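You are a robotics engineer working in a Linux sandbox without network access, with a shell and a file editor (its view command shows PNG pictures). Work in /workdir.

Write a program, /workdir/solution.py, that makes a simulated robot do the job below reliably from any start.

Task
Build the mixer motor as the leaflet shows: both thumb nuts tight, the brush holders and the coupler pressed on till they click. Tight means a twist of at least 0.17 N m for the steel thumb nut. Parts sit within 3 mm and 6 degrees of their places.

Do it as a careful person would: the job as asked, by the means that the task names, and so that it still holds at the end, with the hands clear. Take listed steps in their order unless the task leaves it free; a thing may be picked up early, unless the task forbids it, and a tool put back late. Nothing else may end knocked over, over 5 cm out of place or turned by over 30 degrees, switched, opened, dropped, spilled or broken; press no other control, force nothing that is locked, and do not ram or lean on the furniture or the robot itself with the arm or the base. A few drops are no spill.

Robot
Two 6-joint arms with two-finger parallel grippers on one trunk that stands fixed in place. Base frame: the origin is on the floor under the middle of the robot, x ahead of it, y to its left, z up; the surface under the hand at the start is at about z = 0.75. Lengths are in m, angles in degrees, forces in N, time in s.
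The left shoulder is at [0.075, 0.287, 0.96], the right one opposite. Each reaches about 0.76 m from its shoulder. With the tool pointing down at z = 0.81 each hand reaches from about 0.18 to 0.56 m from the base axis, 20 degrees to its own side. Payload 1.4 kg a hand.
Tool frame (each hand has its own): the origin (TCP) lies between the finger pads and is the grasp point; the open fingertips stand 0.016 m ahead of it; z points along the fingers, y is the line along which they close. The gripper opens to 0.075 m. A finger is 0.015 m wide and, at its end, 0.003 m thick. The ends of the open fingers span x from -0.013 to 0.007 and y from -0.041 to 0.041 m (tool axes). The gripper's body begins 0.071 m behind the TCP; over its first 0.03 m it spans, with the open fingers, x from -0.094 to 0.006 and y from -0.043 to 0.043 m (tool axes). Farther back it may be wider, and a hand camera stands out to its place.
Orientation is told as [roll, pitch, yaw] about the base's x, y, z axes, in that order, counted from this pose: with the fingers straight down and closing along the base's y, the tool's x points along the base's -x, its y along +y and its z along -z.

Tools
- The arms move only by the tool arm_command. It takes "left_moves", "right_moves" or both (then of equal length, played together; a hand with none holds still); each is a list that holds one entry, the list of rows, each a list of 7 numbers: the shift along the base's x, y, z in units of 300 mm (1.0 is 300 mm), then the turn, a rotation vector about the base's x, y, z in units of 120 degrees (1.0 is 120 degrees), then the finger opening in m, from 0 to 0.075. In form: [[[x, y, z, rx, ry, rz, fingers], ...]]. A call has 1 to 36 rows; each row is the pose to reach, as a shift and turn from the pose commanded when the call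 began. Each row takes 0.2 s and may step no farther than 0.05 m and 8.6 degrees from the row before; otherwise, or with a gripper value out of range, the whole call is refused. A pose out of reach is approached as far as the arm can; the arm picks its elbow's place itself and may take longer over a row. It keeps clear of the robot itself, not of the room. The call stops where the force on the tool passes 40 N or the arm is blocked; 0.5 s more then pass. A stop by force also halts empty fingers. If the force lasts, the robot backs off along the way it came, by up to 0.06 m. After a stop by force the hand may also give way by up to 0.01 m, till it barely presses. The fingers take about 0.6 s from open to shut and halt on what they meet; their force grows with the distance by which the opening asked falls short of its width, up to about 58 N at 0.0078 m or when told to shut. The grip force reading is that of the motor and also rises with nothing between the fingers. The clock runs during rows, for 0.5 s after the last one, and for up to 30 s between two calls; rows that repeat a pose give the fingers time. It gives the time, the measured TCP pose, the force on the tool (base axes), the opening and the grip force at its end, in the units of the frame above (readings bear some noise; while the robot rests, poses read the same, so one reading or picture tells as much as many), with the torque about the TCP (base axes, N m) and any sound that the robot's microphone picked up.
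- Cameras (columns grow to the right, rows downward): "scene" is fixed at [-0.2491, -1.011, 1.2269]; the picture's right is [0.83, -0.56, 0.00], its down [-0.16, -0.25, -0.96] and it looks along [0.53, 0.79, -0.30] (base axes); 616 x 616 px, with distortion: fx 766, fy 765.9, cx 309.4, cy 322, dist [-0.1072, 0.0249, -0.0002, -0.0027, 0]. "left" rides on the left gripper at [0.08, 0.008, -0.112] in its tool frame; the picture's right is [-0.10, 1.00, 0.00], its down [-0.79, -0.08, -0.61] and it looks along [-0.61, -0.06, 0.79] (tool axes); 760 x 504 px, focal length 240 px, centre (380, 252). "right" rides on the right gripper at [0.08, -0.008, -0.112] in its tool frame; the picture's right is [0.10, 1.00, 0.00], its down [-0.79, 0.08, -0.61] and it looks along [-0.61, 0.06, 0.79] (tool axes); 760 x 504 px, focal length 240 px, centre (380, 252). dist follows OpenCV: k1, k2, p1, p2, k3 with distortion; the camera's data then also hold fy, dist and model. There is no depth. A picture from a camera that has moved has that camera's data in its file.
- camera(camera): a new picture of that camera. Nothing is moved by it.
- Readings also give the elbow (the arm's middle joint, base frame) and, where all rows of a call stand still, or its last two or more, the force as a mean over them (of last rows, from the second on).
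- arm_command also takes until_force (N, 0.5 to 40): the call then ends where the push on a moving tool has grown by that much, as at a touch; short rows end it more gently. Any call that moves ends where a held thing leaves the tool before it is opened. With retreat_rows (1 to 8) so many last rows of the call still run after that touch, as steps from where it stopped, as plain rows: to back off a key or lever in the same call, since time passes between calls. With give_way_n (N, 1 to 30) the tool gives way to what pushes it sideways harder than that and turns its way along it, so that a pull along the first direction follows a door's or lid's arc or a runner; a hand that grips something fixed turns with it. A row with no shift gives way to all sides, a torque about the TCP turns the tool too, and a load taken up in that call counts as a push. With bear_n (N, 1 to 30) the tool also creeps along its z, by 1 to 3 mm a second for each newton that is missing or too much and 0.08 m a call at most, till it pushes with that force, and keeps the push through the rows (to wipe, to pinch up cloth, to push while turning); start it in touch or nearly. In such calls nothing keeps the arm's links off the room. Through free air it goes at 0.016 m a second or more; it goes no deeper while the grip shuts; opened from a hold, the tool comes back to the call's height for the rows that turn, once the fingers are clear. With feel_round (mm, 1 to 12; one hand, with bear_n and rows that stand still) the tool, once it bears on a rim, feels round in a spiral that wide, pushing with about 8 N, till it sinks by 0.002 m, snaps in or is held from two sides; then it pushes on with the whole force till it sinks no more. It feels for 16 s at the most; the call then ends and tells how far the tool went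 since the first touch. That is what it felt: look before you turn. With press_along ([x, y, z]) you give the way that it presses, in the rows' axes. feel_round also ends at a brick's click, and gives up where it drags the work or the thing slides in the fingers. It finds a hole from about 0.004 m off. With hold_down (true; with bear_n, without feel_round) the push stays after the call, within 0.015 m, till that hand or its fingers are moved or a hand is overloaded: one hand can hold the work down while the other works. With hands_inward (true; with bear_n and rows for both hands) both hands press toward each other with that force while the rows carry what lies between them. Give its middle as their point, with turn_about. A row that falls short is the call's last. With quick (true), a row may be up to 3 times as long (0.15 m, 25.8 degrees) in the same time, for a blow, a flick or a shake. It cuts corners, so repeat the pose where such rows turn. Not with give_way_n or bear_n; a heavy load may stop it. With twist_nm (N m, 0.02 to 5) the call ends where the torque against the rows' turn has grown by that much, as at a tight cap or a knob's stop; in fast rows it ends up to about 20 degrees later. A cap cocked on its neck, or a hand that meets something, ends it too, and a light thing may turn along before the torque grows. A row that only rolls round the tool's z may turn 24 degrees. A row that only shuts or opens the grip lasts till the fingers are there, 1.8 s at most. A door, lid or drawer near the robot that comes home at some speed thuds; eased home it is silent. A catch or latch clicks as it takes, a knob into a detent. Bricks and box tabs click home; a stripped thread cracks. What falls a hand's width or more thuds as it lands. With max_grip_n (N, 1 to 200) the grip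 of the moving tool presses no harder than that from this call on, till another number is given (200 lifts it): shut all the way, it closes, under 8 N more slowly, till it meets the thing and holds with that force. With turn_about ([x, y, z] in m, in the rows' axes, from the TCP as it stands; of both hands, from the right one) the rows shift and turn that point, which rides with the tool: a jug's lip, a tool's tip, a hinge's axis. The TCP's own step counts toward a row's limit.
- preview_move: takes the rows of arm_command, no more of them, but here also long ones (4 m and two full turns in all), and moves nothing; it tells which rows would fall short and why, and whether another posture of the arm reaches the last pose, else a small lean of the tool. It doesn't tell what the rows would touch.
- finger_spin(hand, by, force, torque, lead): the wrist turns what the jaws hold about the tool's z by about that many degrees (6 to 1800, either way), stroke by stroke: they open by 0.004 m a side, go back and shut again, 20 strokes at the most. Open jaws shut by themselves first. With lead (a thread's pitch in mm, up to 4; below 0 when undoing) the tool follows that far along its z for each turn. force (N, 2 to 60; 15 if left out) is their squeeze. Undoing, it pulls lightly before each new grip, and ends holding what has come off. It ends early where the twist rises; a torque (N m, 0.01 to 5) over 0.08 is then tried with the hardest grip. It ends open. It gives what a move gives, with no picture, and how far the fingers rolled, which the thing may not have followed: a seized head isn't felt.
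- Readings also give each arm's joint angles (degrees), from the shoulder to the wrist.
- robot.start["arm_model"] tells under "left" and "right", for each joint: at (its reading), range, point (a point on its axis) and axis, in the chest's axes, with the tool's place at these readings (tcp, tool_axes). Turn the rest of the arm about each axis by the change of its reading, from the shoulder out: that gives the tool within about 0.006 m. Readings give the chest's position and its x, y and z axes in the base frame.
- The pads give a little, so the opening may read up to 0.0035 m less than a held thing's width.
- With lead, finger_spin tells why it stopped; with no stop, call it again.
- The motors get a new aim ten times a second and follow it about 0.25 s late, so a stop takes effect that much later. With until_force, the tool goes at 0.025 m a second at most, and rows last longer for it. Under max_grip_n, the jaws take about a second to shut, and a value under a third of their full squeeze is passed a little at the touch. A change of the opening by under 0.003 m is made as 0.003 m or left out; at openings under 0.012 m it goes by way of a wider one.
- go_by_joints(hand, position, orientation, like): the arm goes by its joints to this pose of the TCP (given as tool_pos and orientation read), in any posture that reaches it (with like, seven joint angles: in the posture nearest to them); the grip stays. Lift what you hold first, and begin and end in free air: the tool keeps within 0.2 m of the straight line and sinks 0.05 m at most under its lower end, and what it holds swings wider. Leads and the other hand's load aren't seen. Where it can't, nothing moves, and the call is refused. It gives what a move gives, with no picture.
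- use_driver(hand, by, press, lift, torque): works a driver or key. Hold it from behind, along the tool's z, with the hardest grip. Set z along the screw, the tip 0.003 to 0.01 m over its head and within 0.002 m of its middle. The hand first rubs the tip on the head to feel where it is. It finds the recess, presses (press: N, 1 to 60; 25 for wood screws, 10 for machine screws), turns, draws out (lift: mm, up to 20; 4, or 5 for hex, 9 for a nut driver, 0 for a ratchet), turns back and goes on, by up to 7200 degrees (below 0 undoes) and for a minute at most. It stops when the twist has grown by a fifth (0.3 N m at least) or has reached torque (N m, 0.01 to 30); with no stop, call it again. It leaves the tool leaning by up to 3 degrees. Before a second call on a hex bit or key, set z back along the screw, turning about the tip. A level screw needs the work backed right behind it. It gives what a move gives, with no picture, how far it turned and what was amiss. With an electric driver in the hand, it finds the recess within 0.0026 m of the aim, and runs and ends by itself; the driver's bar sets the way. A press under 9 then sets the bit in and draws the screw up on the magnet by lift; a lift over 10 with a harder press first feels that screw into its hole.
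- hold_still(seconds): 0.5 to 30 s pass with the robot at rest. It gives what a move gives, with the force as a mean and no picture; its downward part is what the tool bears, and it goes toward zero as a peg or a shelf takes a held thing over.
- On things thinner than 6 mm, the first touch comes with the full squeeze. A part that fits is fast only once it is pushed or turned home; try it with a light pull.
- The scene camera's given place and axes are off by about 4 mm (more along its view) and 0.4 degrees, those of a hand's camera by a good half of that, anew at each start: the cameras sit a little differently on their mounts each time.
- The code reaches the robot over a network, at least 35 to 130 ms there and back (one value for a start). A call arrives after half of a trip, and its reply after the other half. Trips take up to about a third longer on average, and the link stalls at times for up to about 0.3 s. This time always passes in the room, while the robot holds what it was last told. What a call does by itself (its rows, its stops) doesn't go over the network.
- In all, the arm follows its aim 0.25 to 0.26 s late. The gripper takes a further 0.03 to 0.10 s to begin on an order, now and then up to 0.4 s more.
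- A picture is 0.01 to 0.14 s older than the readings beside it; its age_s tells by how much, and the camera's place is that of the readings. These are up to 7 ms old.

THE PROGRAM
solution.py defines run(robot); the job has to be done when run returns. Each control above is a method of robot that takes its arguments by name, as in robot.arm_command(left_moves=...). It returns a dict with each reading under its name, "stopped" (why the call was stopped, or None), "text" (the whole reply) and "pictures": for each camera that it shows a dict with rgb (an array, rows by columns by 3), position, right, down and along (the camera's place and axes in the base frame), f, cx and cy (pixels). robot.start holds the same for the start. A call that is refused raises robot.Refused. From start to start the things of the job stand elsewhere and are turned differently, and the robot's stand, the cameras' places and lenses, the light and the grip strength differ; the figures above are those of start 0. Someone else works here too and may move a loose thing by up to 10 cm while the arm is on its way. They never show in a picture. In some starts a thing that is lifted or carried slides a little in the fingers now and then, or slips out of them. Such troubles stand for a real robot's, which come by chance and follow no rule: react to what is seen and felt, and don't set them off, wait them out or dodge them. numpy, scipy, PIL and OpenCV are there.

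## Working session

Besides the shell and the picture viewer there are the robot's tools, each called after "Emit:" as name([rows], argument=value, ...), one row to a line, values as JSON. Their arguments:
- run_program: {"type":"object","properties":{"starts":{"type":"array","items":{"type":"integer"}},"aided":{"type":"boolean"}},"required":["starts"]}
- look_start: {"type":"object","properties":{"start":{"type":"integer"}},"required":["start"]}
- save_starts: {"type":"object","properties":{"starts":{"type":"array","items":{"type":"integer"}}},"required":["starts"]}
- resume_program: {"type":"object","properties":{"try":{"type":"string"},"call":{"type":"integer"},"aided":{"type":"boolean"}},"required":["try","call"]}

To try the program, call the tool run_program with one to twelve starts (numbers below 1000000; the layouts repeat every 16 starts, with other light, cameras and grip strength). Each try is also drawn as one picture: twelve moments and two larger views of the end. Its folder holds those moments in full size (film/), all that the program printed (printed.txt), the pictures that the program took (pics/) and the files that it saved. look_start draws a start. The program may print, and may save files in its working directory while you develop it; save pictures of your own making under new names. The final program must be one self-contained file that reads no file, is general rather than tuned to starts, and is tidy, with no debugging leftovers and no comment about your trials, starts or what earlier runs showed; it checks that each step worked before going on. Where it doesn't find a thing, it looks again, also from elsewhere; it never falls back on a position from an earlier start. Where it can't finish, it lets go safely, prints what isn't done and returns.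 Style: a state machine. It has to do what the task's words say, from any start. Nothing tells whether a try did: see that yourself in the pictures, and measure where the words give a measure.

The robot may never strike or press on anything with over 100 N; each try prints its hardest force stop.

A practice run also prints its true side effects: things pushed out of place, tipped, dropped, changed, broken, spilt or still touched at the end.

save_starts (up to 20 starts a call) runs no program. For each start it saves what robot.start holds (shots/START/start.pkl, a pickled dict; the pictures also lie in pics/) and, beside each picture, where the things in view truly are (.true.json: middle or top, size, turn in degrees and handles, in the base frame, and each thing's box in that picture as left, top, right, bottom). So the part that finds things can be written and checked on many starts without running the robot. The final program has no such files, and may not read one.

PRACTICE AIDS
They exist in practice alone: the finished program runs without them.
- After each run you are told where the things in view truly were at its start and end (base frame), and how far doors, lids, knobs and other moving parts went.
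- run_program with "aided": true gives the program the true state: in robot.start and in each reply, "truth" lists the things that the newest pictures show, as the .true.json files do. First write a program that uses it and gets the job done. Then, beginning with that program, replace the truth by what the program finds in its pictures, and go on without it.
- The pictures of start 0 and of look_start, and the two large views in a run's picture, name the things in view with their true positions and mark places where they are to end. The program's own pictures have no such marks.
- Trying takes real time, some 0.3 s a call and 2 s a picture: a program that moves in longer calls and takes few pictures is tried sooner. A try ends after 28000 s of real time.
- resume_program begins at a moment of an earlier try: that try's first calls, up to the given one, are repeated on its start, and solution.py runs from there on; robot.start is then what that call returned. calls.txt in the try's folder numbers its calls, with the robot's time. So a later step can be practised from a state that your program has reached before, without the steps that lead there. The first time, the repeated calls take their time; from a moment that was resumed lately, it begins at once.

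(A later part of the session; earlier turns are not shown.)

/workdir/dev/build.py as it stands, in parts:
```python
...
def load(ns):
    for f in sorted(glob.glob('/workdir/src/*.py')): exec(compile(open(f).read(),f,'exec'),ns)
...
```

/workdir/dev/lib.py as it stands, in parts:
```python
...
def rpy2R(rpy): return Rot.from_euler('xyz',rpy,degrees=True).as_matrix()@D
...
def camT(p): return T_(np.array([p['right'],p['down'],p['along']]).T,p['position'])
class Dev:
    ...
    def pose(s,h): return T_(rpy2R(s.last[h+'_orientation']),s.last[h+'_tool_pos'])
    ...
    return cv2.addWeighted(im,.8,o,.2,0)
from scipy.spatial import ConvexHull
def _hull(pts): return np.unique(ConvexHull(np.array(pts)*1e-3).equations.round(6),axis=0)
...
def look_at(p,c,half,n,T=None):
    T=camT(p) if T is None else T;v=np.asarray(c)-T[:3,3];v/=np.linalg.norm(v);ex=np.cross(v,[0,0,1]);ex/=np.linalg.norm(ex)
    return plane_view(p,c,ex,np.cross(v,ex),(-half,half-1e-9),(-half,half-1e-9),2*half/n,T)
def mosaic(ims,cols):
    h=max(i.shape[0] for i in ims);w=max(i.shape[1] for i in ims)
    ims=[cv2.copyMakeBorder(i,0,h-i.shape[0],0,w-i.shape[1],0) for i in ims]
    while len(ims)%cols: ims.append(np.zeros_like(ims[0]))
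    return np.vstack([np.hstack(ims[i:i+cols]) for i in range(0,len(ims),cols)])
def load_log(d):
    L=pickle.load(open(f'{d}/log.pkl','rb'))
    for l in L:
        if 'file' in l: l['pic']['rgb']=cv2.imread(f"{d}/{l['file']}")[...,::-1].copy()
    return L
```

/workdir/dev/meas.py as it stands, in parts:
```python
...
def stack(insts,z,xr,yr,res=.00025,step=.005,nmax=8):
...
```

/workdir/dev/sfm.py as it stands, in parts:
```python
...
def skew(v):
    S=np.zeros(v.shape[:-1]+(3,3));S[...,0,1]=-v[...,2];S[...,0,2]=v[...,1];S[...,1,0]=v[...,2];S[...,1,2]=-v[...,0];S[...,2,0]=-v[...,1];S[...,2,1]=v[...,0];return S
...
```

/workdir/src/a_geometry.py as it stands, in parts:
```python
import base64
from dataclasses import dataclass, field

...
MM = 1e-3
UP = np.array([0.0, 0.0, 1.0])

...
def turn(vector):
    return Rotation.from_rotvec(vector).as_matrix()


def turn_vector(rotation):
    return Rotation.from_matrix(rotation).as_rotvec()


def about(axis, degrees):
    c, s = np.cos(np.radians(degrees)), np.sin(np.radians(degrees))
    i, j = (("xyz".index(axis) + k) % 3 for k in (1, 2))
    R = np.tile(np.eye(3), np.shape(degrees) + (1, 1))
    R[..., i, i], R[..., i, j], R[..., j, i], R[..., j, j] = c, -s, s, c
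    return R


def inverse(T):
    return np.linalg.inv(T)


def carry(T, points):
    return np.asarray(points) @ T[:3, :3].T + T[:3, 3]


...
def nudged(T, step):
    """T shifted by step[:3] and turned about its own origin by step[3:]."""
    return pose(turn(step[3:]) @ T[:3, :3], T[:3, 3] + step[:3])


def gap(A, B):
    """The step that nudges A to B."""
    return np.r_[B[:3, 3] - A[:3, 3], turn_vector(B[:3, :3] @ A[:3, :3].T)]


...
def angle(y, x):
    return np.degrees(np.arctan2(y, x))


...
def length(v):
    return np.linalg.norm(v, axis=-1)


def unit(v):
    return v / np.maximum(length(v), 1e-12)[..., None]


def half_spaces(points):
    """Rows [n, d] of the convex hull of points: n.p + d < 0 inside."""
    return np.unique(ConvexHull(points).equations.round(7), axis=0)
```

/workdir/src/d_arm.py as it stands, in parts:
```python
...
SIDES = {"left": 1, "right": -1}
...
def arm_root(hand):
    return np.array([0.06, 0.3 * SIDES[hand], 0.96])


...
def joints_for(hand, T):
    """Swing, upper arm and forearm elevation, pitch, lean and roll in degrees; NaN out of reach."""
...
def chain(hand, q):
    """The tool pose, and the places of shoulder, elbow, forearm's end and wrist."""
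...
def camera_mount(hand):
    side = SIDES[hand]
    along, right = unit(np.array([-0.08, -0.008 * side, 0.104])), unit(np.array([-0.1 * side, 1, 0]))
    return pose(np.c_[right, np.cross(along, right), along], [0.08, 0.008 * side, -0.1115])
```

View /tmp/a.png

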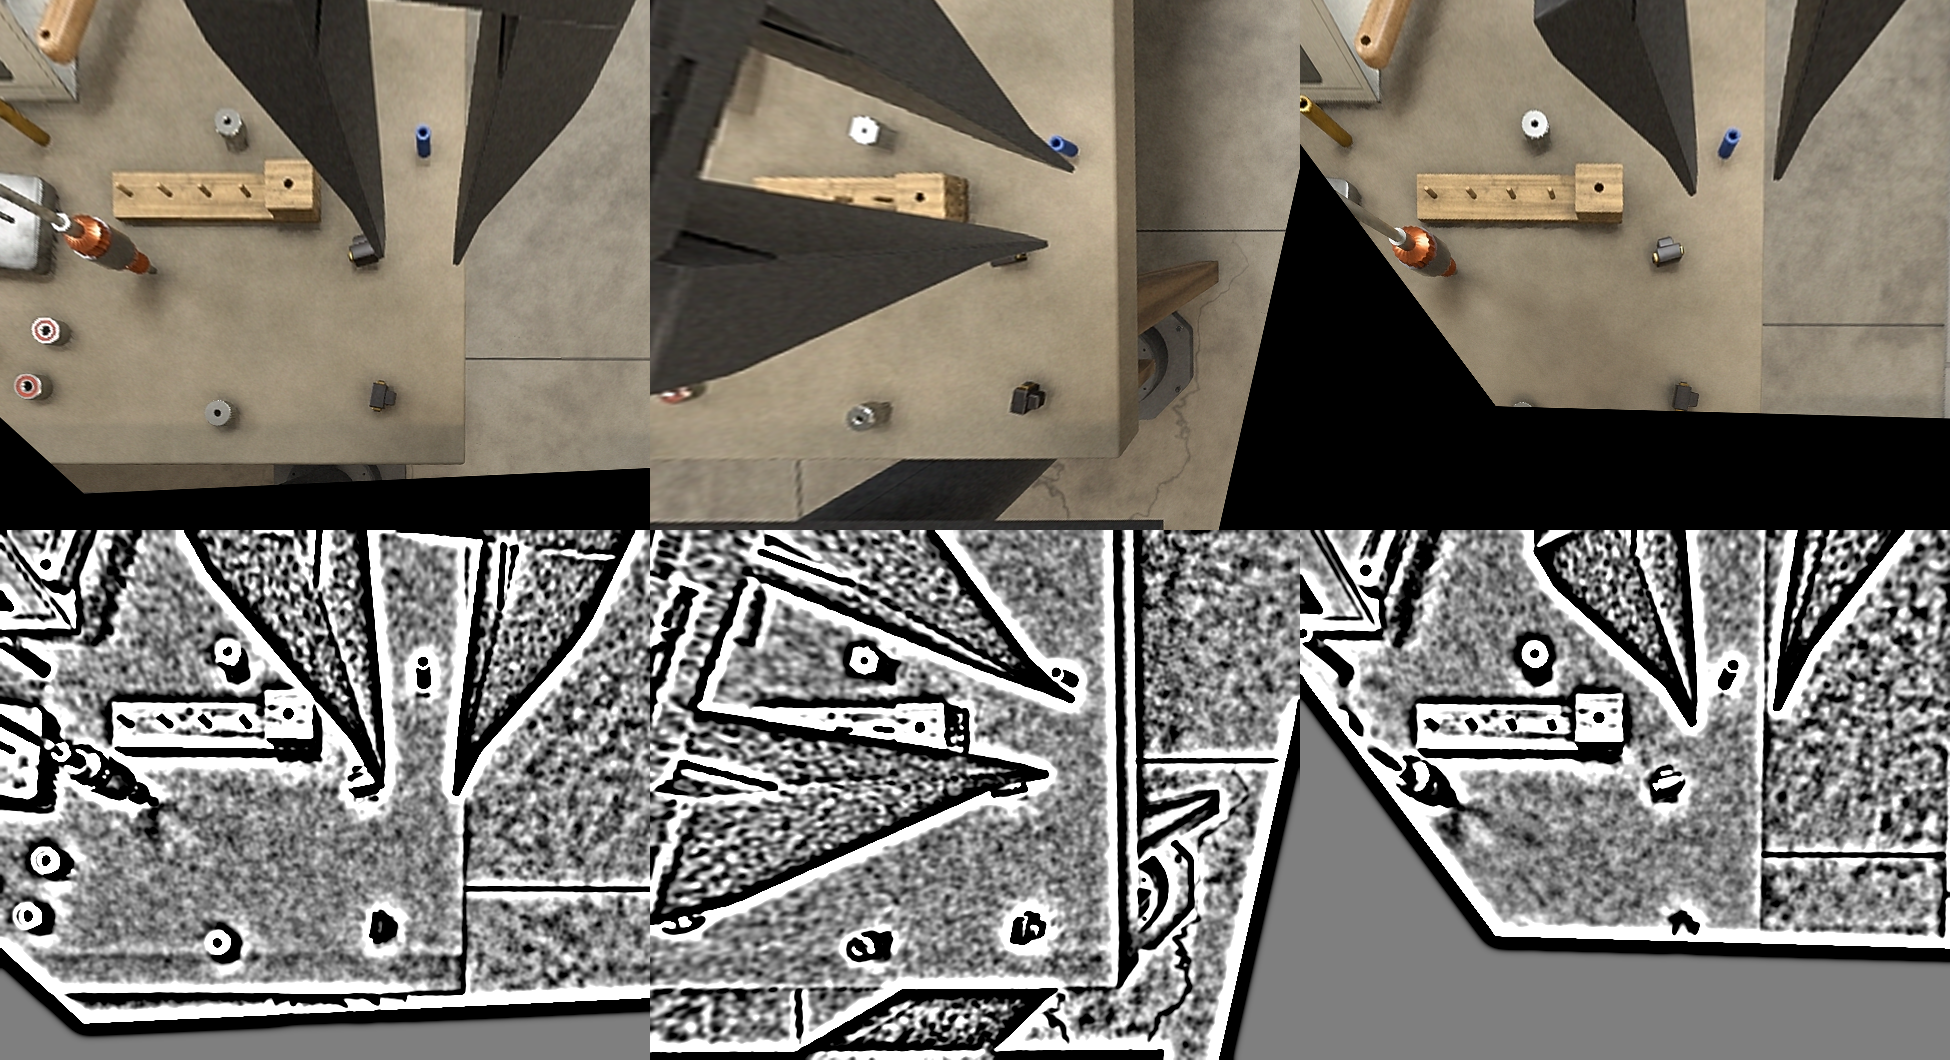

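```bash
cd /workdir; cat > dev/model_test.py <<'E'
import sys; sys.path.insert(0,'/workdir/dev')
import lib,build,pickle; build.load(globals())
from sfm import skew
import scipy.sparse as sp
np.set_printoptions(suppress=True,precision=2,linewidth=220)
def torques(h,q):
    T,P=chain(h,q);out=about('z',q[...,0])[...,0];com=T[...,:3,3]+T[...,:3,:3]@[-.035,0,-.09]
    r=np.einsum('nkj,nj->nk',np.concatenate([P,com[:,None]],1),out)
    m=np.array([0,1.2,.9,.4,.8]);t=[9.8*(m[k+1:]*(r[:,k+1:]-r[:,k:k+1])).sum(1) for k in range(3)]
    ax=(about('z',q[...,0])@about('y',-q[...,3]))[...,0];w=np.cross(com-P[:,3],[0,0,-8.])
    return np.stack([0*t[0],-t[0],-t[1],-t[2],(w*ax).sum(1),-(w*T[:,:3,2]).sum(1)],1)
def model(h,q,v):
    tq=torques(h,q);d=v[:6]+v[6:12]*tq+v[24:30]*np.tanh(tq/.05);d[:,1:4]=np.cumsum(d[:,1:4],1)
    T=chain(h,q+d)[0];r=arm_root(h);B=pose(turn(np.radians(v[15:18])),r+v[12:15]*MM)@pose(position=-r)
    return B@T@nudged(camera_mount(h),np.r_[v[18:21]*MM,np.radians(v[21:24])])
def gaps(A,B): return np.c_[(B[:,:3,3]-A[:,:3,3])*1e3,np.degrees(turn_vector(B[:,:3,:3]@A[:,:3,:3].transpose(0,2,1)))]
def reduced(S,f):
    Ts,X,ci,pi,xy,e=[S[k] for k in('Ts','X','ci','pi','xy','e')];k=e<1;ci,pi,xy=ci[k],pi[k],xy[k];n=len(Ts);m=len(X)
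    R=Ts[ci,:3,:3];d=X[pi]-Ts[ci,:3,3];P=np.einsum('nji,nj->ni',R,d);z=np.maximum(P[:,2],.02)
    A=np.zeros((len(z),2,3));A[:,0,0]=A[:,1,1]=1/z;A[:,:,2]=-P[:,:2]/z[:,None]**2;A*=f/.5
    Jx=A@R.transpose(0,2,1);Jc=np.concatenate([-Jx*1e-3,Jx@skew(d)*np.pi/180],2)
    V=np.zeros((m,3,3));np.add.at(V,pi,Jx.transpose(0,2,1)@Jx);V+=np.eye(3)*1e-4
    U=np.zeros((n,6,6));np.add.at(U,ci,Jc.transpose(0,2,1)@Jc);Wm=Jc.transpose(0,2,1)@Jx
    rows=(ci[:,None,None]*6+np.arange(6)[:,None])+np.zeros((1,1,3),int);cols=(pi[:,None,None]*3+np.arange(3))+np.zeros((1,6,1),int)
    W=sp.csr_matrix((Wm.ravel(),(rows.ravel(),cols.ravel())),shape=(6*n,3*m));Y=sp.csr_matrix(((Wm@np.linalg.inv(V)[pi]).ravel(),(rows.ravel(),cols.ravel())),shape=(6*n,3*m))
    return sp.block_diag(U).toarray()-(Y@W.T).toarray(),np.bincount(ci,minlength=n)
def fit(dn,sig,src,show=False):
    L=[l for l in pickle.load(open(dn+'/log.pkl','rb')) if l['cam']!='scene'];S=pickle.load(open(dn+'/sfm.pkl','rb'));H,cnt=reduced(S,240.1);n=len(L)
    C=np.linalg.inv(H+np.diag(np.tile([1/50**2]*3+[1/10**2]*3,n)));hs=np.array([l['cam'] for l in L]);q=np.zeros((n,6))
    for i,l in enumerate(L):
        h=l['cam'];a=pose(lib.rpy2R(l['read'][h+'_orientation']),l['read'][h+'_tool_pos']);b=lib.camT(l['pic'])@inverse(camera_mount(h));b[:3,:3]=Rotation.from_matrix(b[:3,:3]).as_matrix()
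        q[i]=joints_for(h,nudged(a,gap(a,b)*src))
    N=len(sig);v=np.zeros((2,N));keep=np.repeat(cnt>40,6)
    def allm(v):
        T=np.zeros((n,4,4))
        for k,h in enumerate(SIDES): T[hs==h]=model(h,q[hs==h],v[k])
        return T
    Sig=np.diag(np.tile([.4**2]*3+[.08**2]*3,n));K=np.linalg.inv((C+Sig)[keep][:,keep]);pr=np.tile(1/np.maximum(sig,1e-4)**2,2)
    for it in range(3):
        T=allm(v);r=gaps(T,S['Ts']).ravel()[keep];J=np.stack([gaps(T,allm(v+1e-3*e.reshape(2,N))).ravel()[keep]*1e3 for e in np.eye(2*N)],1)
        A=J.T@K@J+np.diag(pr);v=v+np.linalg.solve(A,J.T@K@r-pr*v.ravel()).reshape(2,N)
    r=gaps(allm(v),S['Ts']).ravel()[keep];s=(Sig[keep][:,keep]@K@r).reshape(-1,6)
    ev=r@K@r+(pr*v.ravel()**2).sum()+np.linalg.slogdet(A)[1]-np.log(pr).sum()
    return ev,v,s,q[cnt>40],np.sqrt(np.diag(np.linalg.inv(A))).reshape(2,N)
if __name__=='__main__':
    ds=[f'runs/008_start{s}' for s in(1,4,7,12,13,14,15)]+['runs/004_start0','runs/004_start2']
    base=np.r_[[1.5]*6,0,.3,.3,.5,.5,.5,[1]*3,[.2]*3,[1.5]*3,[.25]*3,0,0,0,.2,.2,.2]
    def var(idx,val): b=base.copy();b[idx]=val;return b
    for name,sig,src in[('base',base,0),('cam',base,1),('mid',base,.5),('nobase',var(slice(12,18),0),.5),('noplay',var(slice(24,30),0),.5),('nosag56',var(slice(10,12),0),.5)]:
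        R=[fit(d,sig,src) for d in ds];print(name,np.array([r[0] for r in R]).round(0),np.sum([r[0] for r in R]).round(0),np.vstack([r[2] for r in R]).std(0))
        if name=='mid':
            V=np.vstack([r[1] for r in R]);print(V[:8,:12]);print('mean',V.mean(0));print('sd  ',V.std(0));print('post',np.vstack([r[4] for r in R]).mean(0))
E
time python3 dev/model_test.py
```

```text
base [397. 387. 277. 346. 293. 377. 319. 665. 607.] 3668.0 [0.33 0.42 0.2  0.05 0.06 0.1 ]
cam [398. 396. 264. 305. 291. 367. 313. 601. 639.] 3576.0 [0.32 0.4  0.19 0.05 0.05 0.1 ]
mid [391. 383. 267. 316. 287. 365. 312. 603. 575.] 3499.0 [0.31 0.4  0.18 0.05 0.05 0.1 ]
[[-1.36 -0.27  0.98 -1.7  -0.1  -2.84  0.    0.04 -0.02  0.28  0.51  0.03]
 [-1.35 -0.72  0.11 -4.27  0.1   3.64  0.    0.04 -0.07  0.23  0.3   0.07]
 [-1.56  0.17 -0.18  1.14  0.45  0.28  0.    0.05 -0.03  0.25  0.58  0.05]
 [-1.91 -0.3  -0.26 -1.87  1.07  4.97  0.    0.04  0.07  0.23  0.31  0.06]
 [ 0.68 -0.63  0.09 -3.47  0.07  0.76  0.    0.02  0.06  0.32  0.5   0.05]
 [ 0.5  -0.04 -0.45 -1.62  0.25  1.21  0.    0.04 -0.08  0.28  0.39  0.09]
 [ 0.57 -0.51  0.44 -2.   -2.02 -0.56  0.    0.04  0.07  0.29  0.51  0.06]
 [ 0.44  0.11 -0.13 -1.13 -0.43 -1.99  0.    0.05  0.01  0.29  0.27  0.03]]
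mean [-0.26 -0.17 -0.05 -0.9  -0.35 -0.08  0.    0.04  0.03  0.28  0.44  0.05 -0.02  0.02 -0.03  0.01 -0.01 -0.    0.18 -0.22 -0.1   0.03  0.04  0.02  0.    0.    0.    0.08  0.08  0.15]
sd   [1.21 0.33 0.36 1.83 1.25 2.2  0.   0.01 0.06 0.05 0.11 0.02 0.27 1.48 0.29 0.12 0.22 0.02 1.45 0.89 2.03 0.12 0.13 0.08 0.   0.   0.   0.04 0.03 0.06]
post [0.25 0.19 0.42 0.24 0.06 0.24 0.   0.01 0.08 0.18 0.34 0.5  0.99 0.77 0.94 0.13 0.15 0.2  0.24 0.54 0.59 0.04 0.05 0.23 0.   0.   0.   0.04 0.06 0.09]
nobase [411. 422. 284. 362. 348. 397. 353. 746. 680.] 4002.0 [0.38 0.43 0.23 0.08 0.06 0.1 ]
noplay [402. 387. 280. 315. 287. 365. 311. 613. 579.] 3539.0 [0.32 0.39 0.18 0.05 0.05 0.1 ]
nosag56 [393. 386. 269. 317. 288. 366. 317. 605. 577.] 3518.0 [0.31 0.4  0.18 0.05 0.05 0.1 ]
real	0m11.880s
user	0m22.091s
sys	0m0.574s
```

```bash
cd /workdir; cat > src/b_shape.py <<'E'


# ---------------------------------------------------------------- shapes

class Shape:
    """Edges, solids and colour marks of a thing. Built in mm, kept in m."""

    def __init__(self, spacing=2.0):
        self.spacing = spacing
        self.points, self.tangents, self.skin = np.zeros((3, 0, 3))
        self.barrels, self.solids, self.marks = [], [], {}

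    def _edge(self, points, tangents):
        self.points = np.vstack([self.points, points * MM])
        self.tangents = np.vstack([self.tangents, tangents])
        return self

    def line(self, a, b):
        a, b = np.array(a, float), np.array(b, float)
        n = max(1, round(length(b - a) / self.spacing))
        return self._edge(a + (b - a) * (np.arange(n)[:, None] + 0.5) / n, np.tile(unit(b - a), (n, 1)))

    def loop(self, corners, *heights):
        for z in heights:
            for a, b in zip(corners, np.roll(corners, -1, 0)):
                self.line([*a, z], [*b, z])
        return self

    def posts(self, corners, z0, z1):
        for corner in corners:
            self.line([*corner, z0], [*corner, z1])
        return self

    def circle(self, r, *heights, at=(0, 0), arc=(0, 360)):
        span = arc[1] - arc[0]
        n = max(round(12 * span / 360), round(np.radians(span) * r / self.spacing))
        a = np.radians(arc[0] + span * (np.arange(n) + 0.5) / n)
        for z in heights:
            self._edge(np.c_[at[0] + r * np.cos(a), at[1] + r * np.sin(a), np.full(n, z)],
                       np.c_[-np.sin(a), np.cos(a), np.zeros(n)])
        return self

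    def prism(self, corners, z0, z1):
        """A convex solid: it hides what lies behind it and is in the gripper's way."""
        self.solids.append(half_spaces(np.array([[*c, z] for c in corners for z in (z0, z1)]) * MM))
        middle = np.mean(corners, 0)
        rim = np.vstack([spaced(a, b, 7)[:-1] for a, b in zip(corners, np.roll(corners, -1, 0))])
        rings = int(length(rim - middle).min() / 9) + 1
        lid = np.vstack([middle + (rim - middle) * k / rings for k in range(1, rings + 1)])
        layers = [np.c_[rim, np.full(len(rim), z)] for z in spaced(z0, z1, 8)[:-1]] + [np.c_[lid, np.full(len(lid), z1)]]
        self.skin = np.vstack([self.skin] + [layer * MM for layer in layers])
        return self

    def barrel(self, r, z0, z1, at=(0, 0)):
        """An upright cylinder; its two outline edges depend on the view."""
        heights = spaced(z0, z1, min(self.spacing, (z1 - z0) / 3))[1:-1]
        self.barrels.append((np.array(at) * MM, r * MM, heights * MM))
        return self.prism(ring(r, 6 if r < 5 else 12, at), z0, z1)

    def paint(self, colour, corners, *heights):
        self.marks[colour] = np.array([[*c, z] for c in corners for z in heights]) * MM
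        return self

    def outline(self, eye):
        """Edge points and tangents that show from eye, in the shape's own axes."""
        points, tangents = [self.points], [self.tangents]
        for at, r, heights in self.barrels:
            along = unit(eye[:2] - at)
            c = r / max(length(eye[:2] - at), r)
            across = np.array([-along[1], along[0]]) * np.sqrt(1 - c * c)
            for side in (1, -1):
                points.append(np.c_[np.tile(at + r * (c * along + side * across), (len(heights), 1)), heights])
                tangents.append(np.tile(UP, (len(heights), 1)))
        points, tangents = np.vstack(points), np.vstack(tangents)
        shown = ~hidden(eye, points, self.solids)
        return points[shown], tangents[shown]


def spaced(a, b, step):
    """Even steps from a to b, both included."""
    return np.linspace(a, b, int(np.ceil(np.linalg.norm(np.subtract(b, a)) / step)) + 1)


def ring(r, n, at=(0, 0)):
    a = np.arange(n) * 2 * np.pi / n
    return np.c_[at[0] + r * np.cos(a), at[1] + r * np.sin(a)]


def rectangle(half_x, half_y, at=(0, 0)):
    return mirrored([(half_x, half_y)]) + at


def mirrored(quarter):
    """A polygon from the corners of its first quadrant."""
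    q = np.array(quarter, float)
    return np.vstack([q, q[::-1] * [-1, 1], -q, q[::-1] * [1, -1]])


def hidden(eye, points, solids, skin=0.6 * MM):
    """Which points lie behind one of the convex solids (shrunk by skin), seen from eye."""
    out = np.zeros(len(points), bool)
    for planes in solids:
        start = planes[:, :3] @ eye + planes[:, 3] + skin
        slope = (points - eye) @ planes[:, :3].T
        slope[np.abs(slope) < 1e-9] = 1e-9
        cut = -start / slope
        enter = np.where(slope < 0, cut, 0).max(1)
        leave = np.where(slope > 0, cut, 1).min(1)
        out |= enter < np.minimum(leave, 1)
    return out
E
cat > src/c_catalog.py <<'E'


# ---------------------------------------------------------------- the parts

STUD_X, STUD_TOP, SOCKET_Y = 40, 108, 28      # mm, in the frame's axes


def frame_shape():
    plate = mirrored([(64.4, 38.5), (62.7, 42.7), (58.5, 44.4)])
    shape = Shape(3.0).loop(plate, 1, 11).prism(plate, 0, 11.5)
    shape.spacing = 2.0
    shape.circle(16.9, 21.9).circle(13.3, 20.9).barrel(16.9, 12, 21)
    for side in (1, -1):
        block = rectangle(10, 11.6, (0, side * SOCKET_Y))
        shape.loop(block, 27.3).loop(rectangle(5.2, 7.2, (0, side * SOCKET_Y)), 28).prism(block, 12, 27.6)
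        shape.barrel(2.95, 12, STUD_TOP - 3, (side * STUD_X, 0)).circle(1.5, STUD_TOP, at=(side * STUD_X, 0))
        shape.prism(ring(1.5, 3, (side * STUD_X, 0)), STUD_TOP - 3, STUD_TOP)
    return shape


def bearing_shape():
    shape = Shape().circle(12.9, 0.5, 9.4).barrel(12.9, 0.3, 9.6)
    return shape.circle(10.35, 0, 10).circle(6.9, 0, 10).circle(4.3, 0.6, 9.4).paint("red", ring(8.6, 12), 0, 10)


def pillar_shape(height, colour):
    shape = Shape().circle(6.87, 0.6, height - 0.7).circle(3.5, 0.5, height - 0.5).barrel(6.9, 0.3, height - 0.3)
    return shape.paint(colour, ring(6.9, 12), 0.35 * height, 0.65 * height)


def holder_shape():
    body, peg = rectangle(7.8, 12.3), rectangle(4.9, 6.9)
    shape = Shape().loop(body, 9.1, 22.7).posts(body, 9.5, 22.5).prism(body, 9, 22.8)
    shape.loop(peg, 0.4).posts(peg, 1, 9).prism(peg, 0, 9)
    for side in (1, -1):
        plate = [(x, side * 14, z) for x, z in rectangle(4.4, 4.1, (0, 16))]
        for a, b in zip(plate, plate[1:] + plate[:1]):
            shape.line(a, b)
    return shape.prism(rectangle(4.2, 14.5), 12, 20).paint("dark", rectangle(7.8, 6), 12, 16, 20)


def stator_shape():
    core = mirrored([(48, 9), (21.5, 28)])
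    shape = Shape(2.5).loop(core, 5.2, 27.5).posts(core, 6, 27).prism(core, 5, 27.7).circle(18.4, 5.2, 27.5)
    for side in (1, -1):
        shape.circle(3.2, 5.2, 27.5, at=(side * STUD_X, 0))
        winding = [(x, side * y) for x, y in ((-18, 17), (-9, 26), (9, 26), (18, 17))]
        shape.prism(winding, 27.7, 32).prism(winding, 1, 5)
    return shape


def armature_shape():
    shape = Shape().barrel(4, 2, 10).barrel(6.5, 10, 13).barrel(10, 13, 27).barrel(16, 28, 33)
    shape.barrel(17, 33.5, 54).barrel(15.4, 54, 61).barrel(6.5, 64, 73).barrel(3.95, 73, 121.5)
    shape.circle(10, 13).circle(17, 34, 54).circle(15.4, 61).circle(6.5, 73).circle(3.0, 122.7)
    return shape.paint("copper", ring(11, 12), 63)


def bridge_shape():
    plate = mirrored([(50, 8), (14, 19)])
    shape = Shape(2.5).loop(plate, 0.2, 6.8).prism(plate, 0, 7)
    shape.circle(16.86, 12.3).circle(13.25, 11.2).prism(ring(16.86, 12), 7, 11.3)
    for side in (1, -1):
        shape.circle(3.2, 0, 7, at=(side * STUD_X, 0))
    return shape


def nut_shape():
    shape = Shape().circle(12.5, 4.5, 13.3).circle(2.95, 0.3, 13.6).barrel(12.5, 4.5, 13.7).barrel(7, 0, 4.5)
    return shape.paint("grey", ring(8.6, 12), 14)


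def fan_shape():
    shape = Shape().circle(27, 8).circle(8.5, 17.7).circle(4.2, 17.7).prism(ring(27, 16), 6.3, 8)
    shape.prism(ring(8.5, 8), 0, 17.7)
    for direction in ring(1, 12):
        shape.line([*direction * 11, 18], [*direction * 26, 18])
    shape.skin = np.vstack([shape.skin, np.c_[ring(27, 24), np.full(24, 18)] * MM])
    return shape


def coupler_shape():
    shape = Shape().circle(14.8, 0.7, 15).barrel(14.85, 0.3, 15.3).prism(ring(11, 8), 15.3, 18)
    return shape.paint("dark", ring(14.85, 12), 5, 10)


def board_shape():
    plank, block = rectangle(77.5, 18), rectangle(18, 18, (59.5, 0))
    shape = Shape(3.0).loop(plank, 0, 8).prism(plank, 0, 8).loop(block, 22).prism(block, 8, 22)
    for x in (-67, -37, -7, 23):
        shape.barrel(2.5, 8, 20, (x, 0))
    return shape.circle(4.3, 22, at=(59.5, 0))


@dataclass(eq=False)
class Kind:
    name: str
    shape: Shape
    height: float                   # mm
    count: int = 1
    period: float = 0               # degrees after which it looks the same; 0 if it is round
    rests: tuple = ((0, 0),)        # how it can lie: turn about its y, height of its origin (mm)

    def __post_init__(self):
        self.radius = length(self.shape.skin[:, :2]).max()
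        self.middle = np.array([0, 0, self.height / 2 * MM])

    def resting(self, rest, yaw, spot):
        """Its pose with its middle over spot."""
        tip, lift = rest
        R = about("z", yaw) @ about("y", tip)
        return pose(R, np.append(spot, BENCH + lift * MM) - (R @ self.middle) * [1, 1, 0])


FRAME = Kind("frame", frame_shape(), STUD_TOP, period=180)
BEARING = Kind("bearing", bearing_shape(), 10, 2, rests=((0, 0), (90, 13)))
HOLDER = Kind("brush holder", holder_shape(), 23, 2, 180, rests=((90, 7.9), (0, 0), (180, 23)))
BRASS = Kind("brass pillar", pillar_shape(38, "brass"), 38, 2, rests=((0, 0), (90, 7)))
STATOR = Kind("stator", stator_shape(), 33, period=180)
ARMATURE = Kind("armature", armature_shape(), 123, rests=((0, 0), (90, 17)))
BLUE = Kind("blue pillar", pillar_shape(20, "blue"), 20, 2, rests=((0, 0), (90, 7)))
BRIDGE = Kind("bridge", bridge_shape(), 13, period=180)
NUT = Kind("thumb nut", nut_shape(), 14, 2, rests=((0, 0), (90, 12.5), (180, 14)))
FAN = Kind("fan", fan_shape(), 18, period=30)
COUPLER = Kind("coupler", coupler_shape(), 18, rests=((0, 0), (90, 15), (180, 18)))
BOARD = Kind("peg board", board_shape(), 22, period=360)
KINDS = (FRAME, BOARD, STATOR, BRIDGE, FAN, ARMATURE, BEARING, COUPLER, HOLDER, NUT, BRASS, BLUE)


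@dataclass(eq=False)
class Thing:
    kind: Kind
    pose: np.ndarray

    @property
    def middle(self):
        return carry(self.pose, self.kind.middle)

    @property
    def skin(self):
        return carry(self.pose, self.kind.shape.skin)
E
sed -i 's/^UP = np.array(\[0.0, 0.0, 1.0\])/UP = np.array([0.0, 0.0, 1.0])\nBENCH = 0.75/; s/^import base64$//; s/^from dataclasses import dataclass, field/from dataclasses import dataclass\nfrom functools import cached_property, lru_cache/; s/^from scipy.spatial import ConvexHull/from scipy import sparse\nfrom scipy.sparse.csgraph import connected_components\nfrom scipy.spatial import ConvexHull, cKDTree/' src/a_geometry.py; sed -i '1{/^$/d}' src/a_geometry.py
cat >> src/d_arm.py <<'E'


# ---------------------------------------------------------------- the gripper's bulk (tool axes)

def finger_corners(profile):
    """The finger on the +y side, shut; it thickens from the tip to its root."""
    return np.array([(x, y, z) for x, z in profile for y in (0, np.interp(-z, [-16, 0, 55], [3, 6, 20.5]))]) * MM


def box_corners(x0, x1, half_y, z0, z1):
    return np.array([(x, y, z) for x in (x0, x1) for y in (-half_y, half_y) for z in (z0, z1)]) * MM


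FINGER = [finger_corners([(6.5, 16), (-5, 16), (-38, -20), (-38, -68), (6.5, -68), (6.5, -55)]),
          finger_corners([(-36, -18), (-96, -51), (-96, -68), (-36, -68), (-36, -55)])]
BODY = [box_corners(-94, 6, 47, -101, -68), box_corners(-75, -13, 31, -200, -100)]
CAMERA = [box_corners(72, 105, 24, -140, -106), box_corners(-15, 75, 12, -132, -114)]


def gripper_pieces(opening):
    fingers = [(piece + [0, opening / 2, 0]) * [1, side, 1] for side in (1, -1) for piece in FINGER]
    return fingers + BODY


@lru_cache(maxsize=None)
def gripper_solids(opening_mm):
    return [half_spaces(piece) for piece in gripper_pieces(opening_mm * MM)]


# ---------------------------------------------------------------- what the readings miss

class Calibration:
    """Joint offsets, sag, and the errors of an arm's root and camera mount (degrees and mm)."""

    USUAL = np.r_[np.zeros(6), 0.04, 0.035, 0.3, 0.45, np.zeros(12)]
    SPREAD = np.r_[1.5, 0.7, 0.7, 2.0, 1.5, 2.5, 0.015, 0.02, 0.1, 0.2,
                   0.8, 1.5, 0.8, 0.2, 0.25, 0.1, 1.6, 1.6, 1.8, 0.2, 0.2, 0.2]

    def __init__(self, hand, values=USUAL):
        self.hand, self.values = hand, values
        self.root = nudged(pose(position=arm_root(hand)), values[10:16] * STEP) @ pose(position=-arm_root(hand))
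        self.mount = nudged(camera_mount(hand), values[16:22] * STEP)

    def bend(self, q):
        """By how much the true joints differ from the read ones."""
        T, points = chain(self.hand, q)
        plane = about("z", q[..., 0])
        hand_middle = T[..., :3, 3] + T[..., :3, :3] @ [-0.035, 0, -0.09]
        out = (np.concatenate([points, hand_middle[..., None, :]], -2) * plane[..., None, :, 0]).sum(-1)
        weights = np.array([0, 11.8, 8.8, 3.9, 7.8])
        loads = [-(out[..., k + 1:] - out[..., k, None]) @ weights[k + 1:] for k in range(3)]
        lean_axis = (plane @ about("y", -q[..., 3]))[..., 0]
        loads.append((np.cross(hand_middle - points[..., 3, :], -weights[-1] * UP) * lean_axis).sum(-1))
        bend = np.broadcast_to(self.values[:6], q.shape).copy()
        bend[..., 1:5] += np.stack(loads, -1) * self.values[6:10]
        bend[..., 1:4] = np.cumsum(bend[..., 1:4], -1)
        return bend

    def tool_at(self, q):
        """The true tool pose at these read joints."""
        return self.root @ chain(self.hand, q + self.bend(q))[0]

    def joints_for(self, T):
        """The joints to be read with the tool truly at T."""
        true = joints_for(self.hand, inverse(self.root) @ T)
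        return true - self.bend(true - self.bend(true))
E
sed -i 's/^BENCH = 0.75/BENCH = 0.75\nSTEP = np.array([MM, MM, MM, np.radians(1), np.radians(1), np.radians(1)])      # a pose step in mm and degrees/' src/a_geometry.py
python3 - <<'E'
s=open('/workdir/src/a_geometry.py').read()
s=s.replace('''    return pose(turn(step[3:]) @ T[:3, :3], T[:3, 3] + step[:3])''','''    return pose(turn(step[..., 3:]) @ T[..., :3, :3], T[..., :3, 3] + step[..., :3])''')
s=s.replace('''    return np.r_[B[:3, 3] - A[:3, 3], turn_vector(B[:3, :3] @ A[:3, :3].T)]''','''    turning = turn_vector(B[..., :3, :3] @ np.swapaxes(A[..., :3, :3], -1, -2))
    return np.concatenate([B[..., :3, 3] - A[..., :3, 3], turning], -1)''')
s=s.replace('''    return np.asarray(points) @ T[:3, :3].T + T[:3, 3]''','''    """Points given in T's axes, in the axes that T is given in. With many T, one set of points for each."""
    origin = T[:3, 3] if T.ndim == 2 else T[..., None, :3, 3]
    return np.asarray(points) @ np.swapaxes(T[..., :3, :3], -1, -2) + origin''')
open('/workdir/src/a_geometry.py','w').write(s)
E
cat > src/e_view.py <<'E'


# ---------------------------------------------------------------- pictures

TONE_SCALE = 8000.0
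TONES = (np.log(np.arange(256) + 30.0) * TONE_SCALE).astype(np.uint16)
VIEW_SLACK = np.array([0.4, 0.45, 0.3, 0.06, 0.06, 0.12])       # mm and degrees that a calibration leaves open


class View:
    """A picture of a hand camera, with the place that it was taken from."""

    def __init__(self, picture, calibration, joints, opening):
        self.rgb = np.ascontiguousarray(picture["rgb"], np.uint8)
        self.focal, self.centre = picture["f"], np.array([picture["cx"], picture["cy"]]) - 0.5
        self.hand, self.joints, self.opening = calibration.hand, joints, opening
        self.mount = calibration.mount
        self.camera = calibration.tool_at(joints) @ self.mount

    @property
    def eye(self):
        return self.camera[:3, 3]

    @property
    def tool(self):
        return self.camera @ inverse(self.mount)

    def local(self, points):
        return (points - self.eye) @ self.camera[:3, :3]

    def project(self, points):
        local = self.local(points)
        return self.focal * local[..., :2] / np.maximum(local[..., 2:], 0.005) + self.centre

    def slopes(self, points):
        """How the pixels of points move when these are shifted: [point, pixel axis, base axis]."""
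        local = self.local(points)
        depth = np.maximum(local[:, 2], 0.005)[:, None, None]
        axes = self.camera[:3, :3].T
        return self.focal * (axes[:2] - local[:, :2, None] / depth * axes[2]) / depth

    def rays(self, pixels):
        return np.c_[(pixels - self.centre) / self.focal, np.ones(len(pixels))] @ self.camera[:3, :3].T

    def covers(self, points):
        pixels = self.project(points)
        size = np.array(self.rgb.shape[1::-1])
        return (self.local(points)[..., 2] > 0.02) & (pixels > 3).all(-1) & (pixels < size - 4).all(-1)

    def sees(self, points):
        """In the picture and beside the gripper."""
        seen = self.covers(points)
        pixels = self.project(points[seen]).astype(int)
        seen[seen] = self.open_field[pixels[:, 1], pixels[:, 0]] > 0
        return seen

    def behind(self, points, things):
        """Which points the gripper or one of the things hides."""
        to_tool = inverse(self.tool)
        out = hidden(self.mount[:3, 3], carry(to_tool, points), gripper_solids(round(self.opening / MM)), -1.0 * MM)
        for thing in things:
            to_thing = inverse(thing.pose)
            out |= hidden(carry(to_thing, self.eye), carry(to_thing, points), thing.kind.shape.solids, -0.3 * MM)
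        return out

    @cached_property
    def open_field(self):
        mask = np.full(self.rgb.shape[:2], 255, np.uint8)
        for piece in gripper_pieces(self.opening):
            corners = self.project(carry(self.tool, np.maximum(piece, [-1, -1, -0.15])))
            cv2.fillConvexPoly(mask, cv2.convexHull(corners.round().astype(np.int32)), 0)
        return cv2.erode(mask, np.ones((15, 15), np.uint8))

    @cached_property
    def tones(self):
        return cv2.GaussianBlur(TONES[self.rgb], (0, 0), 0.6)

    @cached_property
    def edgels(self):
        """Pixel, normal (as an angle) and weight of every point on an edge."""
        gx, gy = (cv2.Scharr(self.tones, cv2.CV_32F, *d, scale=1 / 16 / TONE_SCALE) for d in ((1, 0), (0, 1)))
        total = np.ones((1, 3), np.float32) / 3
        xx, yy, xy = (cv2.transform(product, total) for product in (gx * gx, gy * gy, gx * gy))
        strength = np.sqrt(np.hypot(xx - yy, 2 * xy))
        floor = max(0.03, 3 * np.median(strength[::5, ::5]))
        rows, columns = np.nonzero(strength[1:-1, 1:-1] > floor)
        at = rows + 1, columns + 1
        normal = 0.5 * np.arctan2(2 * xy[at], xx[at] - yy[at])
        pixels, across = np.c_[at[1], at[0]].astype(np.float32), np.c_[np.cos(normal), np.sin(normal)]
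        before, here, after = sample(strength, pixels - across), strength[at], sample(strength, pixels + across)
        ridge = (here > before) & (here >= after)
        pixels += across * (0.5 * (before - after) / np.minimum(before + after - 2 * here, -1e-6))[:, None]
        weight = here ** 2 / (here ** 2 + (2 * floor) ** 2) / np.abs(across).max(1) ** -1
        return pixels[ridge], normal[ridge], weight[ridge]

    @cached_property
    def edge_field(self):
        """Per pixel, the edges near it as a vector at twice their normal's angle."""
        return gather(*self.edgels, self.rgb.shape[:2], 1.0)

    def colours(self, points):
        return sample(self.rgb, self.project(points)).astype(float)


def sample(image, pixels):
    flat = pixels.reshape(-1, 2).astype(np.float32)
    padded = np.zeros((-(-(len(flat) + 1) // 256) * 256, 2), np.float32)
    padded[:len(flat)] = flat
    values = cv2.remap(image, padded.reshape(-1, 256, 2), None, cv2.INTER_LINEAR, borderMode=cv2.BORDER_REPLICATE)
    return values.reshape((-1,) + image.shape[2:])[:len(flat)].reshape(pixels.shape[:-1] + image.shape[2:])


def gather(spots, normal, weight, size, blur):
    """Edge points as a field of doubled-angle vectors; a clear line gives length 1."""
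    corner = np.floor(spots).astype(int)
    keep = (corner >= 0).all(1) & (corner < np.array(size[::-1]) - 1).all(1)
    corner, share, normal, weight = corner[keep], (spots - corner)[keep], normal[keep], weight[keep]
    index = (corner[:, 1] * size[1] + corner[:, 0])[:, None] + [0, 1, size[1], size[1] + 1]
    shares = (np.c_[1 - share[:, 1], share[:, 1]][:, :, None] * np.c_[1 - share[:, 0], share[:, 0]][:, None]).reshape(-1, 4)
    field = np.dstack([np.bincount(index.ravel(), (shares * (weight * wave(2 * normal))[:, None]).ravel(),
                                   size[0] * size[1]).reshape(size) for wave in (np.cos, np.sin)])
    return cv2.GaussianBlur(field.astype(np.float32), (0, 0), blur) * float(np.sqrt(2 * np.pi * (blur ** 2 + 1 / 6)))
E
sed -i 's| / np.abs(across).max(1) \*\* -1||' src/e_view.py
cat > src/f_calibrate.py <<'E'


# ---------------------------------------------------------------- calibration from the survey's pictures

def find_tracks(views):
    """Spots seen in several views: view index, spot index and pixel of each sighting."""
    sift = cv2.SIFT_create(1100, contrastThreshold=0.012, enable_precise_upscale=True)
    pixels, looks = [], []
    for view in views:
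        keys, look = sift.detectAndCompute(cv2.cvtColor(view.rgb, cv2.COLOR_RGB2GRAY), view.open_field)
        pixels.append(np.array([key.pt for key in keys]).reshape(-1, 2))
        looks.append(np.sqrt(look / look.sum(1, keepdims=True)) if keys else np.zeros((0, 128), np.float32))
    first = np.cumsum([0] + [len(p) for p in pixels])
    rays = [unit(view.rays(p)) for view, p in zip(views, pixels)]
    links = [np.zeros((0, 2), int)]
    for i, j in zip(*np.triu_indices(len(views), 1)):
        if length(views[i].eye - views[j].eye) > 0.45 or min(len(pixels[i]), len(pixels[j])) < 12:
            continue
        likeness = looks[i] @ looks[j].T
        a, b = np.arange(len(likeness)), likeness.argmax(1)
        mutual, best = likeness.argmax(0)[b] == a, likeness[a, b]
        likeness[a, b] = 0
        meet = np.abs(np.cross(rays[i], rays[j][b]) @ unit(views[j].eye - views[i].eye)) < 0.13
        keep = mutual & meet & (1 - best < 0.6 * (1 - likeness.max(1)))
        if keep.sum() >= 12:
            a, b = a[keep], b[keep]
            flat = [(pixels[k][m] - views[k].centre) / views[k].focal for k, m in ((i, a), (j, b))]
            fits = cv2.findEssentialMat(*flat, np.eye(3), cv2.RANSAC, 0.99, 0.8 / views[i].focal, 200)[1]
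            if fits is not None and fits.sum() >= 10:
                links.append(np.c_[a + first[i], b + first[j]][fits.ravel() > 0])
    links = np.vstack(links)
    spot = connected_components(sparse.coo_matrix((np.ones(len(links)), links.T), (first[-1],) * 2), False)[1]
    seen_in = np.repeat(np.arange(len(views)), np.diff(first))
    view_count = np.bincount(np.unique(np.c_[spot, seen_in], axis=0)[:, 0])
    keep = ((view_count >= 2) & (view_count >= 0.85 * np.bincount(spot)))[spot]
    return seen_in[keep], np.unique(spot[keep], return_inverse=True)[1], np.vstack(pixels)[keep]


def summed(index, values, count):
    return (sparse.csr_matrix((np.ones(len(index)), (index, np.arange(len(index)))), (count, len(index)))
            @ values.reshape(len(index), -1)).reshape((count,) + values.shape[1:])


def adjust_cameras(views, calibrations, information, pull):
    """One Gauss-Newton step on the views' places and the arms' calibrations, given what the pictures ask
    of the places (in mm and degrees). Returns the places' steps."""
    count, size = 6 * len(views), len(Calibration.SPREAD)
    H, g = np.zeros((count + 2 * size,) * 2), np.zeros(count + 2 * size)
    H[:count, :count], g[:count] = information, pull
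    columns = {hand: count + k * size + np.arange(size) for k, hand in enumerate(SIDES)}
    for hand, own in columns.items():
        values = calibrations[hand].values
        H[own, own] += Calibration.SPREAD ** -2
        g[own] += (Calibration.USUAL - values) / Calibration.SPREAD ** 2
        taken = [i for i, view in enumerate(views) if view.hand == hand]
        if not taken:
            continue
        joints = np.array([views[i].joints for i in taken])
        trials = [Calibration(hand, values + step) for step in np.vstack([np.zeros(size), 1e-3 * np.eye(size)])]
        expected, *varied = (trial.tool_at(joints) @ trial.mount for trial in trials)
        slopes = np.stack([gap(expected, other) / STEP * 1e3 for other in varied], -1)
        misses = gap(expected, np.array([views[i].camera for i in taken])) / STEP
        for i, slope, miss in zip(taken, slopes, misses):
            J, used = np.c_[-np.eye(6), slope] / VIEW_SLACK[:, None], np.r_[6 * i + np.arange(6), own]
            H[np.ix_(used, used)] += J.T @ J
            g[used] += J.T @ (miss / VIEW_SLACK)
    step = np.linalg.solve(H, g)
    for hand, own in columns.items():
        calibrations[hand] = Calibration(hand, calibrations[hand].values + step[own])
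    steps = step[:count].reshape(-1, 6)
    for view, own in zip(views, steps):
        view.camera, view.mount = nudged(view.camera, own * STEP), calibrations[view.hand].mount
    return steps


def calibrate_by_spots(views, calibrations):
    """Bundle adjustment on textured spots. Returns the spots whose place is well known."""
    seen_in, spot, pixels = find_tracks(views)
    count, groups = spot.max() + 1, [seen_in == i for i in range(len(views))]
    block_rows = 6 * seen_in[:, None, None] + np.arange(6)[:, None] + np.zeros(3, int)
    block_columns = 3 * spot[:, None, None] + np.arange(3) + np.zeros((6, 1), int)

    def blocks(values):
        return sparse.csr_matrix((values.ravel(), (block_rows.ravel(), block_columns.ravel())),
                                 (6 * len(views), 3 * count))

    def each(function, values):
        return np.concatenate([function(view, values[group]) for view, group in zip(views, groups)])

    for tolerance in (12, 5, 2, 1, 0.7):
        eyes, rays = np.array([view.eye for view in views])[seen_in], unit(each(View.rays, pixels))
        across = np.eye(3) - rays[:, :, None] * rays[:, None] + 1e-6 * np.eye(3)
        places = np.linalg.solve(summed(spot, across, count), summed(spot, across @ (eyes + rays)[..., None], count))[..., 0]
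        for _ in range(3):
            points = places[spot]
            miss = pixels - each(View.project, points)
            weight = (each(View.local, points)[:, 2] > 0.05) / (1 + (length(miss) / tolerance) ** 2) / tolerance ** 2
            to_point = each(View.slopes, points) * MM
            arms = (points - np.array([view.eye for view in views])[seen_in]) / MM
            to_view = -np.dstack([to_point, np.cross(arms[:, None], to_point) * np.radians(1)])
            point_T, view_T = (np.swapaxes(J, 1, 2) * weight[:, None, None] for J in (to_point, to_view))
            V = summed(spot, point_T @ to_point, count) + 1e-5 * np.eye(3)
            point_pull = summed(spot, point_T @ miss[..., None], count)[..., 0]
            if tolerance <= 2:
                height = (places[:, 2] - BENCH) / MM
                flat = 1 / (1 + (height / (1.5 * tolerance)) ** 2) ** 2 / (1.5 * tolerance) ** 2
                V[:, 2, 2] += flat
                point_pull[:, 2] -= flat * height
            V, link = np.linalg.inv(V), view_T @ to_point
            W, Y = blocks(link), blocks(link @ V[spot])
            information = sparse.block_diag(summed(seen_in, view_T @ to_view, len(views))) - Y @ W.T
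            pull = summed(seen_in, view_T @ miss[..., None], len(views)).ravel() - Y @ point_pull.ravel()
            steps = adjust_cameras(views, calibrations, information.toarray(), pull)
            places += (V @ (point_pull - (W.T @ steps.ravel()).reshape(-1, 3))[..., None])[..., 0] * MM
    agree = np.bincount(spot, length(miss) < 1.0)
    sure = (agree >= np.maximum(2, 0.7 * np.bincount(spot))) & (np.trace(V, axis1=1, axis2=2) < 5 ** 2)
    return places[sure], agree[sure]
E
cat > dev/off.py <<'E'
import sys,os,time; sys.path.insert(0,'/workdir/dev')
os.environ['OMP_NUM_THREADS']='1';os.environ['OPENBLAS_NUM_THREADS']='1'
import lib,build,pickle; build.load(globals())
np.set_printoptions(suppress=True,precision=2,linewidth=200);cv2.setNumThreads(1)
NAMES={'motor frame':FRAME,'ball bearing':BEARING,'long brass pillar':BRASS,'short blue pillar':BLUE,'stator':STATOR,'armature':ARMATURE,'bearing bridge':BRIDGE,'cooling fan':FAN,'brush holder':HOLDER,'steel thumb nut':NUT,'black coupler':COUPLER,'peg board':BOARD}
def true_thing(t):
    k=NAMES[t['name']];R=about('z',t['yaw'])
    if k is HOLDER and t['tilt']>45: R=R@about('y',-90)
    return Thing(k,pose(R,np.array(t['centre'])-R@k.middle))
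def mkview(l,cal):
    h=l['cam'];T=pose(lib.rpy2R(l['read'][h+'_orientation']),l['read'][h+'_tool_pos']);v=View(l['pic'],cal[h],joints_for(h,T),l['read'][h+'_width']);v.tag=l['tag'];v.truth=l['truth'];return v
def survey(s,cached=True):
    dn=f'/workdir/runs/008_start{s}' if isinstance(s,int) else s;L=lib.load_log(dn);cal={h:Calibration(h) for h in SIDES}
    V=[mkview(l,cal) for l in L if l['tag']=='survey'];f=dn+'/cal.pkl'
    if cached and os.path.exists(f):
        vals,cams,spots=pickle.load(open(f,'rb'));cal={h:Calibration(h,vals[h]) for h in SIDES}
        for v,c in zip(V,cams): v.camera=c;v.mount=cal[v.hand].mount
    else:
        spots=calibrate_by_spots(V,cal);pickle.dump(({h:c.values for h,c in cal.items()},[v.camera for v in V],spots),open(f,'wb'))
    tr={(t['name'],tuple(t['centre'])):t for l in L for t in l['truth'] or []}
    return L,V,cal,spots,[true_thing(t) for t in tr.values()]
def draw(v,things,c,half=.04,n=300,others=()):
    p=dict(rgb=v.rgb,f=v.focal,cx=v.centre[0]+.5,cy=v.centre[1]+.5);c=np.asarray(c);im=lib.look_at(p,c,half,n,v.camera)
    z=unit(c-v.eye);ex=unit(np.cross(z,UP));ey=np.cross(z,ex)
    for t in things:
        X=carry(t.pose,t.kind.shape.outline(carry(inverse(t.pose),v.eye))[0]);X=X[~v.behind(X,[o for o in list(things)+list(others) if o is not t])];d=X-v.eye;d=d/(d@z)[:,None]*length(c-v.eye)
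        for u in np.c_[d@ex,d@ey]/half*n/2+n/2: cv2.circle(im,tuple((u*16).astype(int)),12,(0,255,0),-1,16,4)
    return im
STARTS=(1,4,7,12,13,14,15)
E
cat > /tmp/t1.py <<'E'
import sys; sys.path.insert(0,'/workdir/dev')
from off import *
for s in STARTS:
    t=time.time();L,V,cal,spots,tr=survey(s,False);print(s,'%.1fs'%(time.time()-t),len(spots[0]),len(tr))
    for h in SIDES: print('  ',cal[h].values)
ims=[]
for t in tr:
    vs=sorted([v for v in V if v.sees(t.middle[None])[0]],key=lambda v:v.local(t.middle)[2]);ims+=[draw(v,[t],t.middle,max(.025,t.kind.radius*1.2,t.kind.height*MM*.5),190) for v in vs[:3]]
cv2.imwrite('/tmp/a.png',lib.mosaic(ims,9))
E
python3 /tmp/t1.py
```

```text
Traceback (most recent call last):
  File "/tmp/t1.py", line 4, in <module>
    t=time.time();L,V,cal,spots,tr=survey(s,False);print(s,'%.1fs'%(time.time()-t),len(spots[0]),len(tr))
                                   ~~~~~~^^^^^^^^^
  File "/workdir/dev/off.py", line 21, in survey
    return L,V,cal,spots,[true_thing(t) for t in tr.values()]
                          ~~~~~~~~~~^^^
  File "/workdir/dev/off.py", line 7, in true_thing
    k=NAMES[t['name']];R=about('z',t['yaw'])
      ~~~~~^^^^^^^^^^^
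KeyError: 'casing'
```

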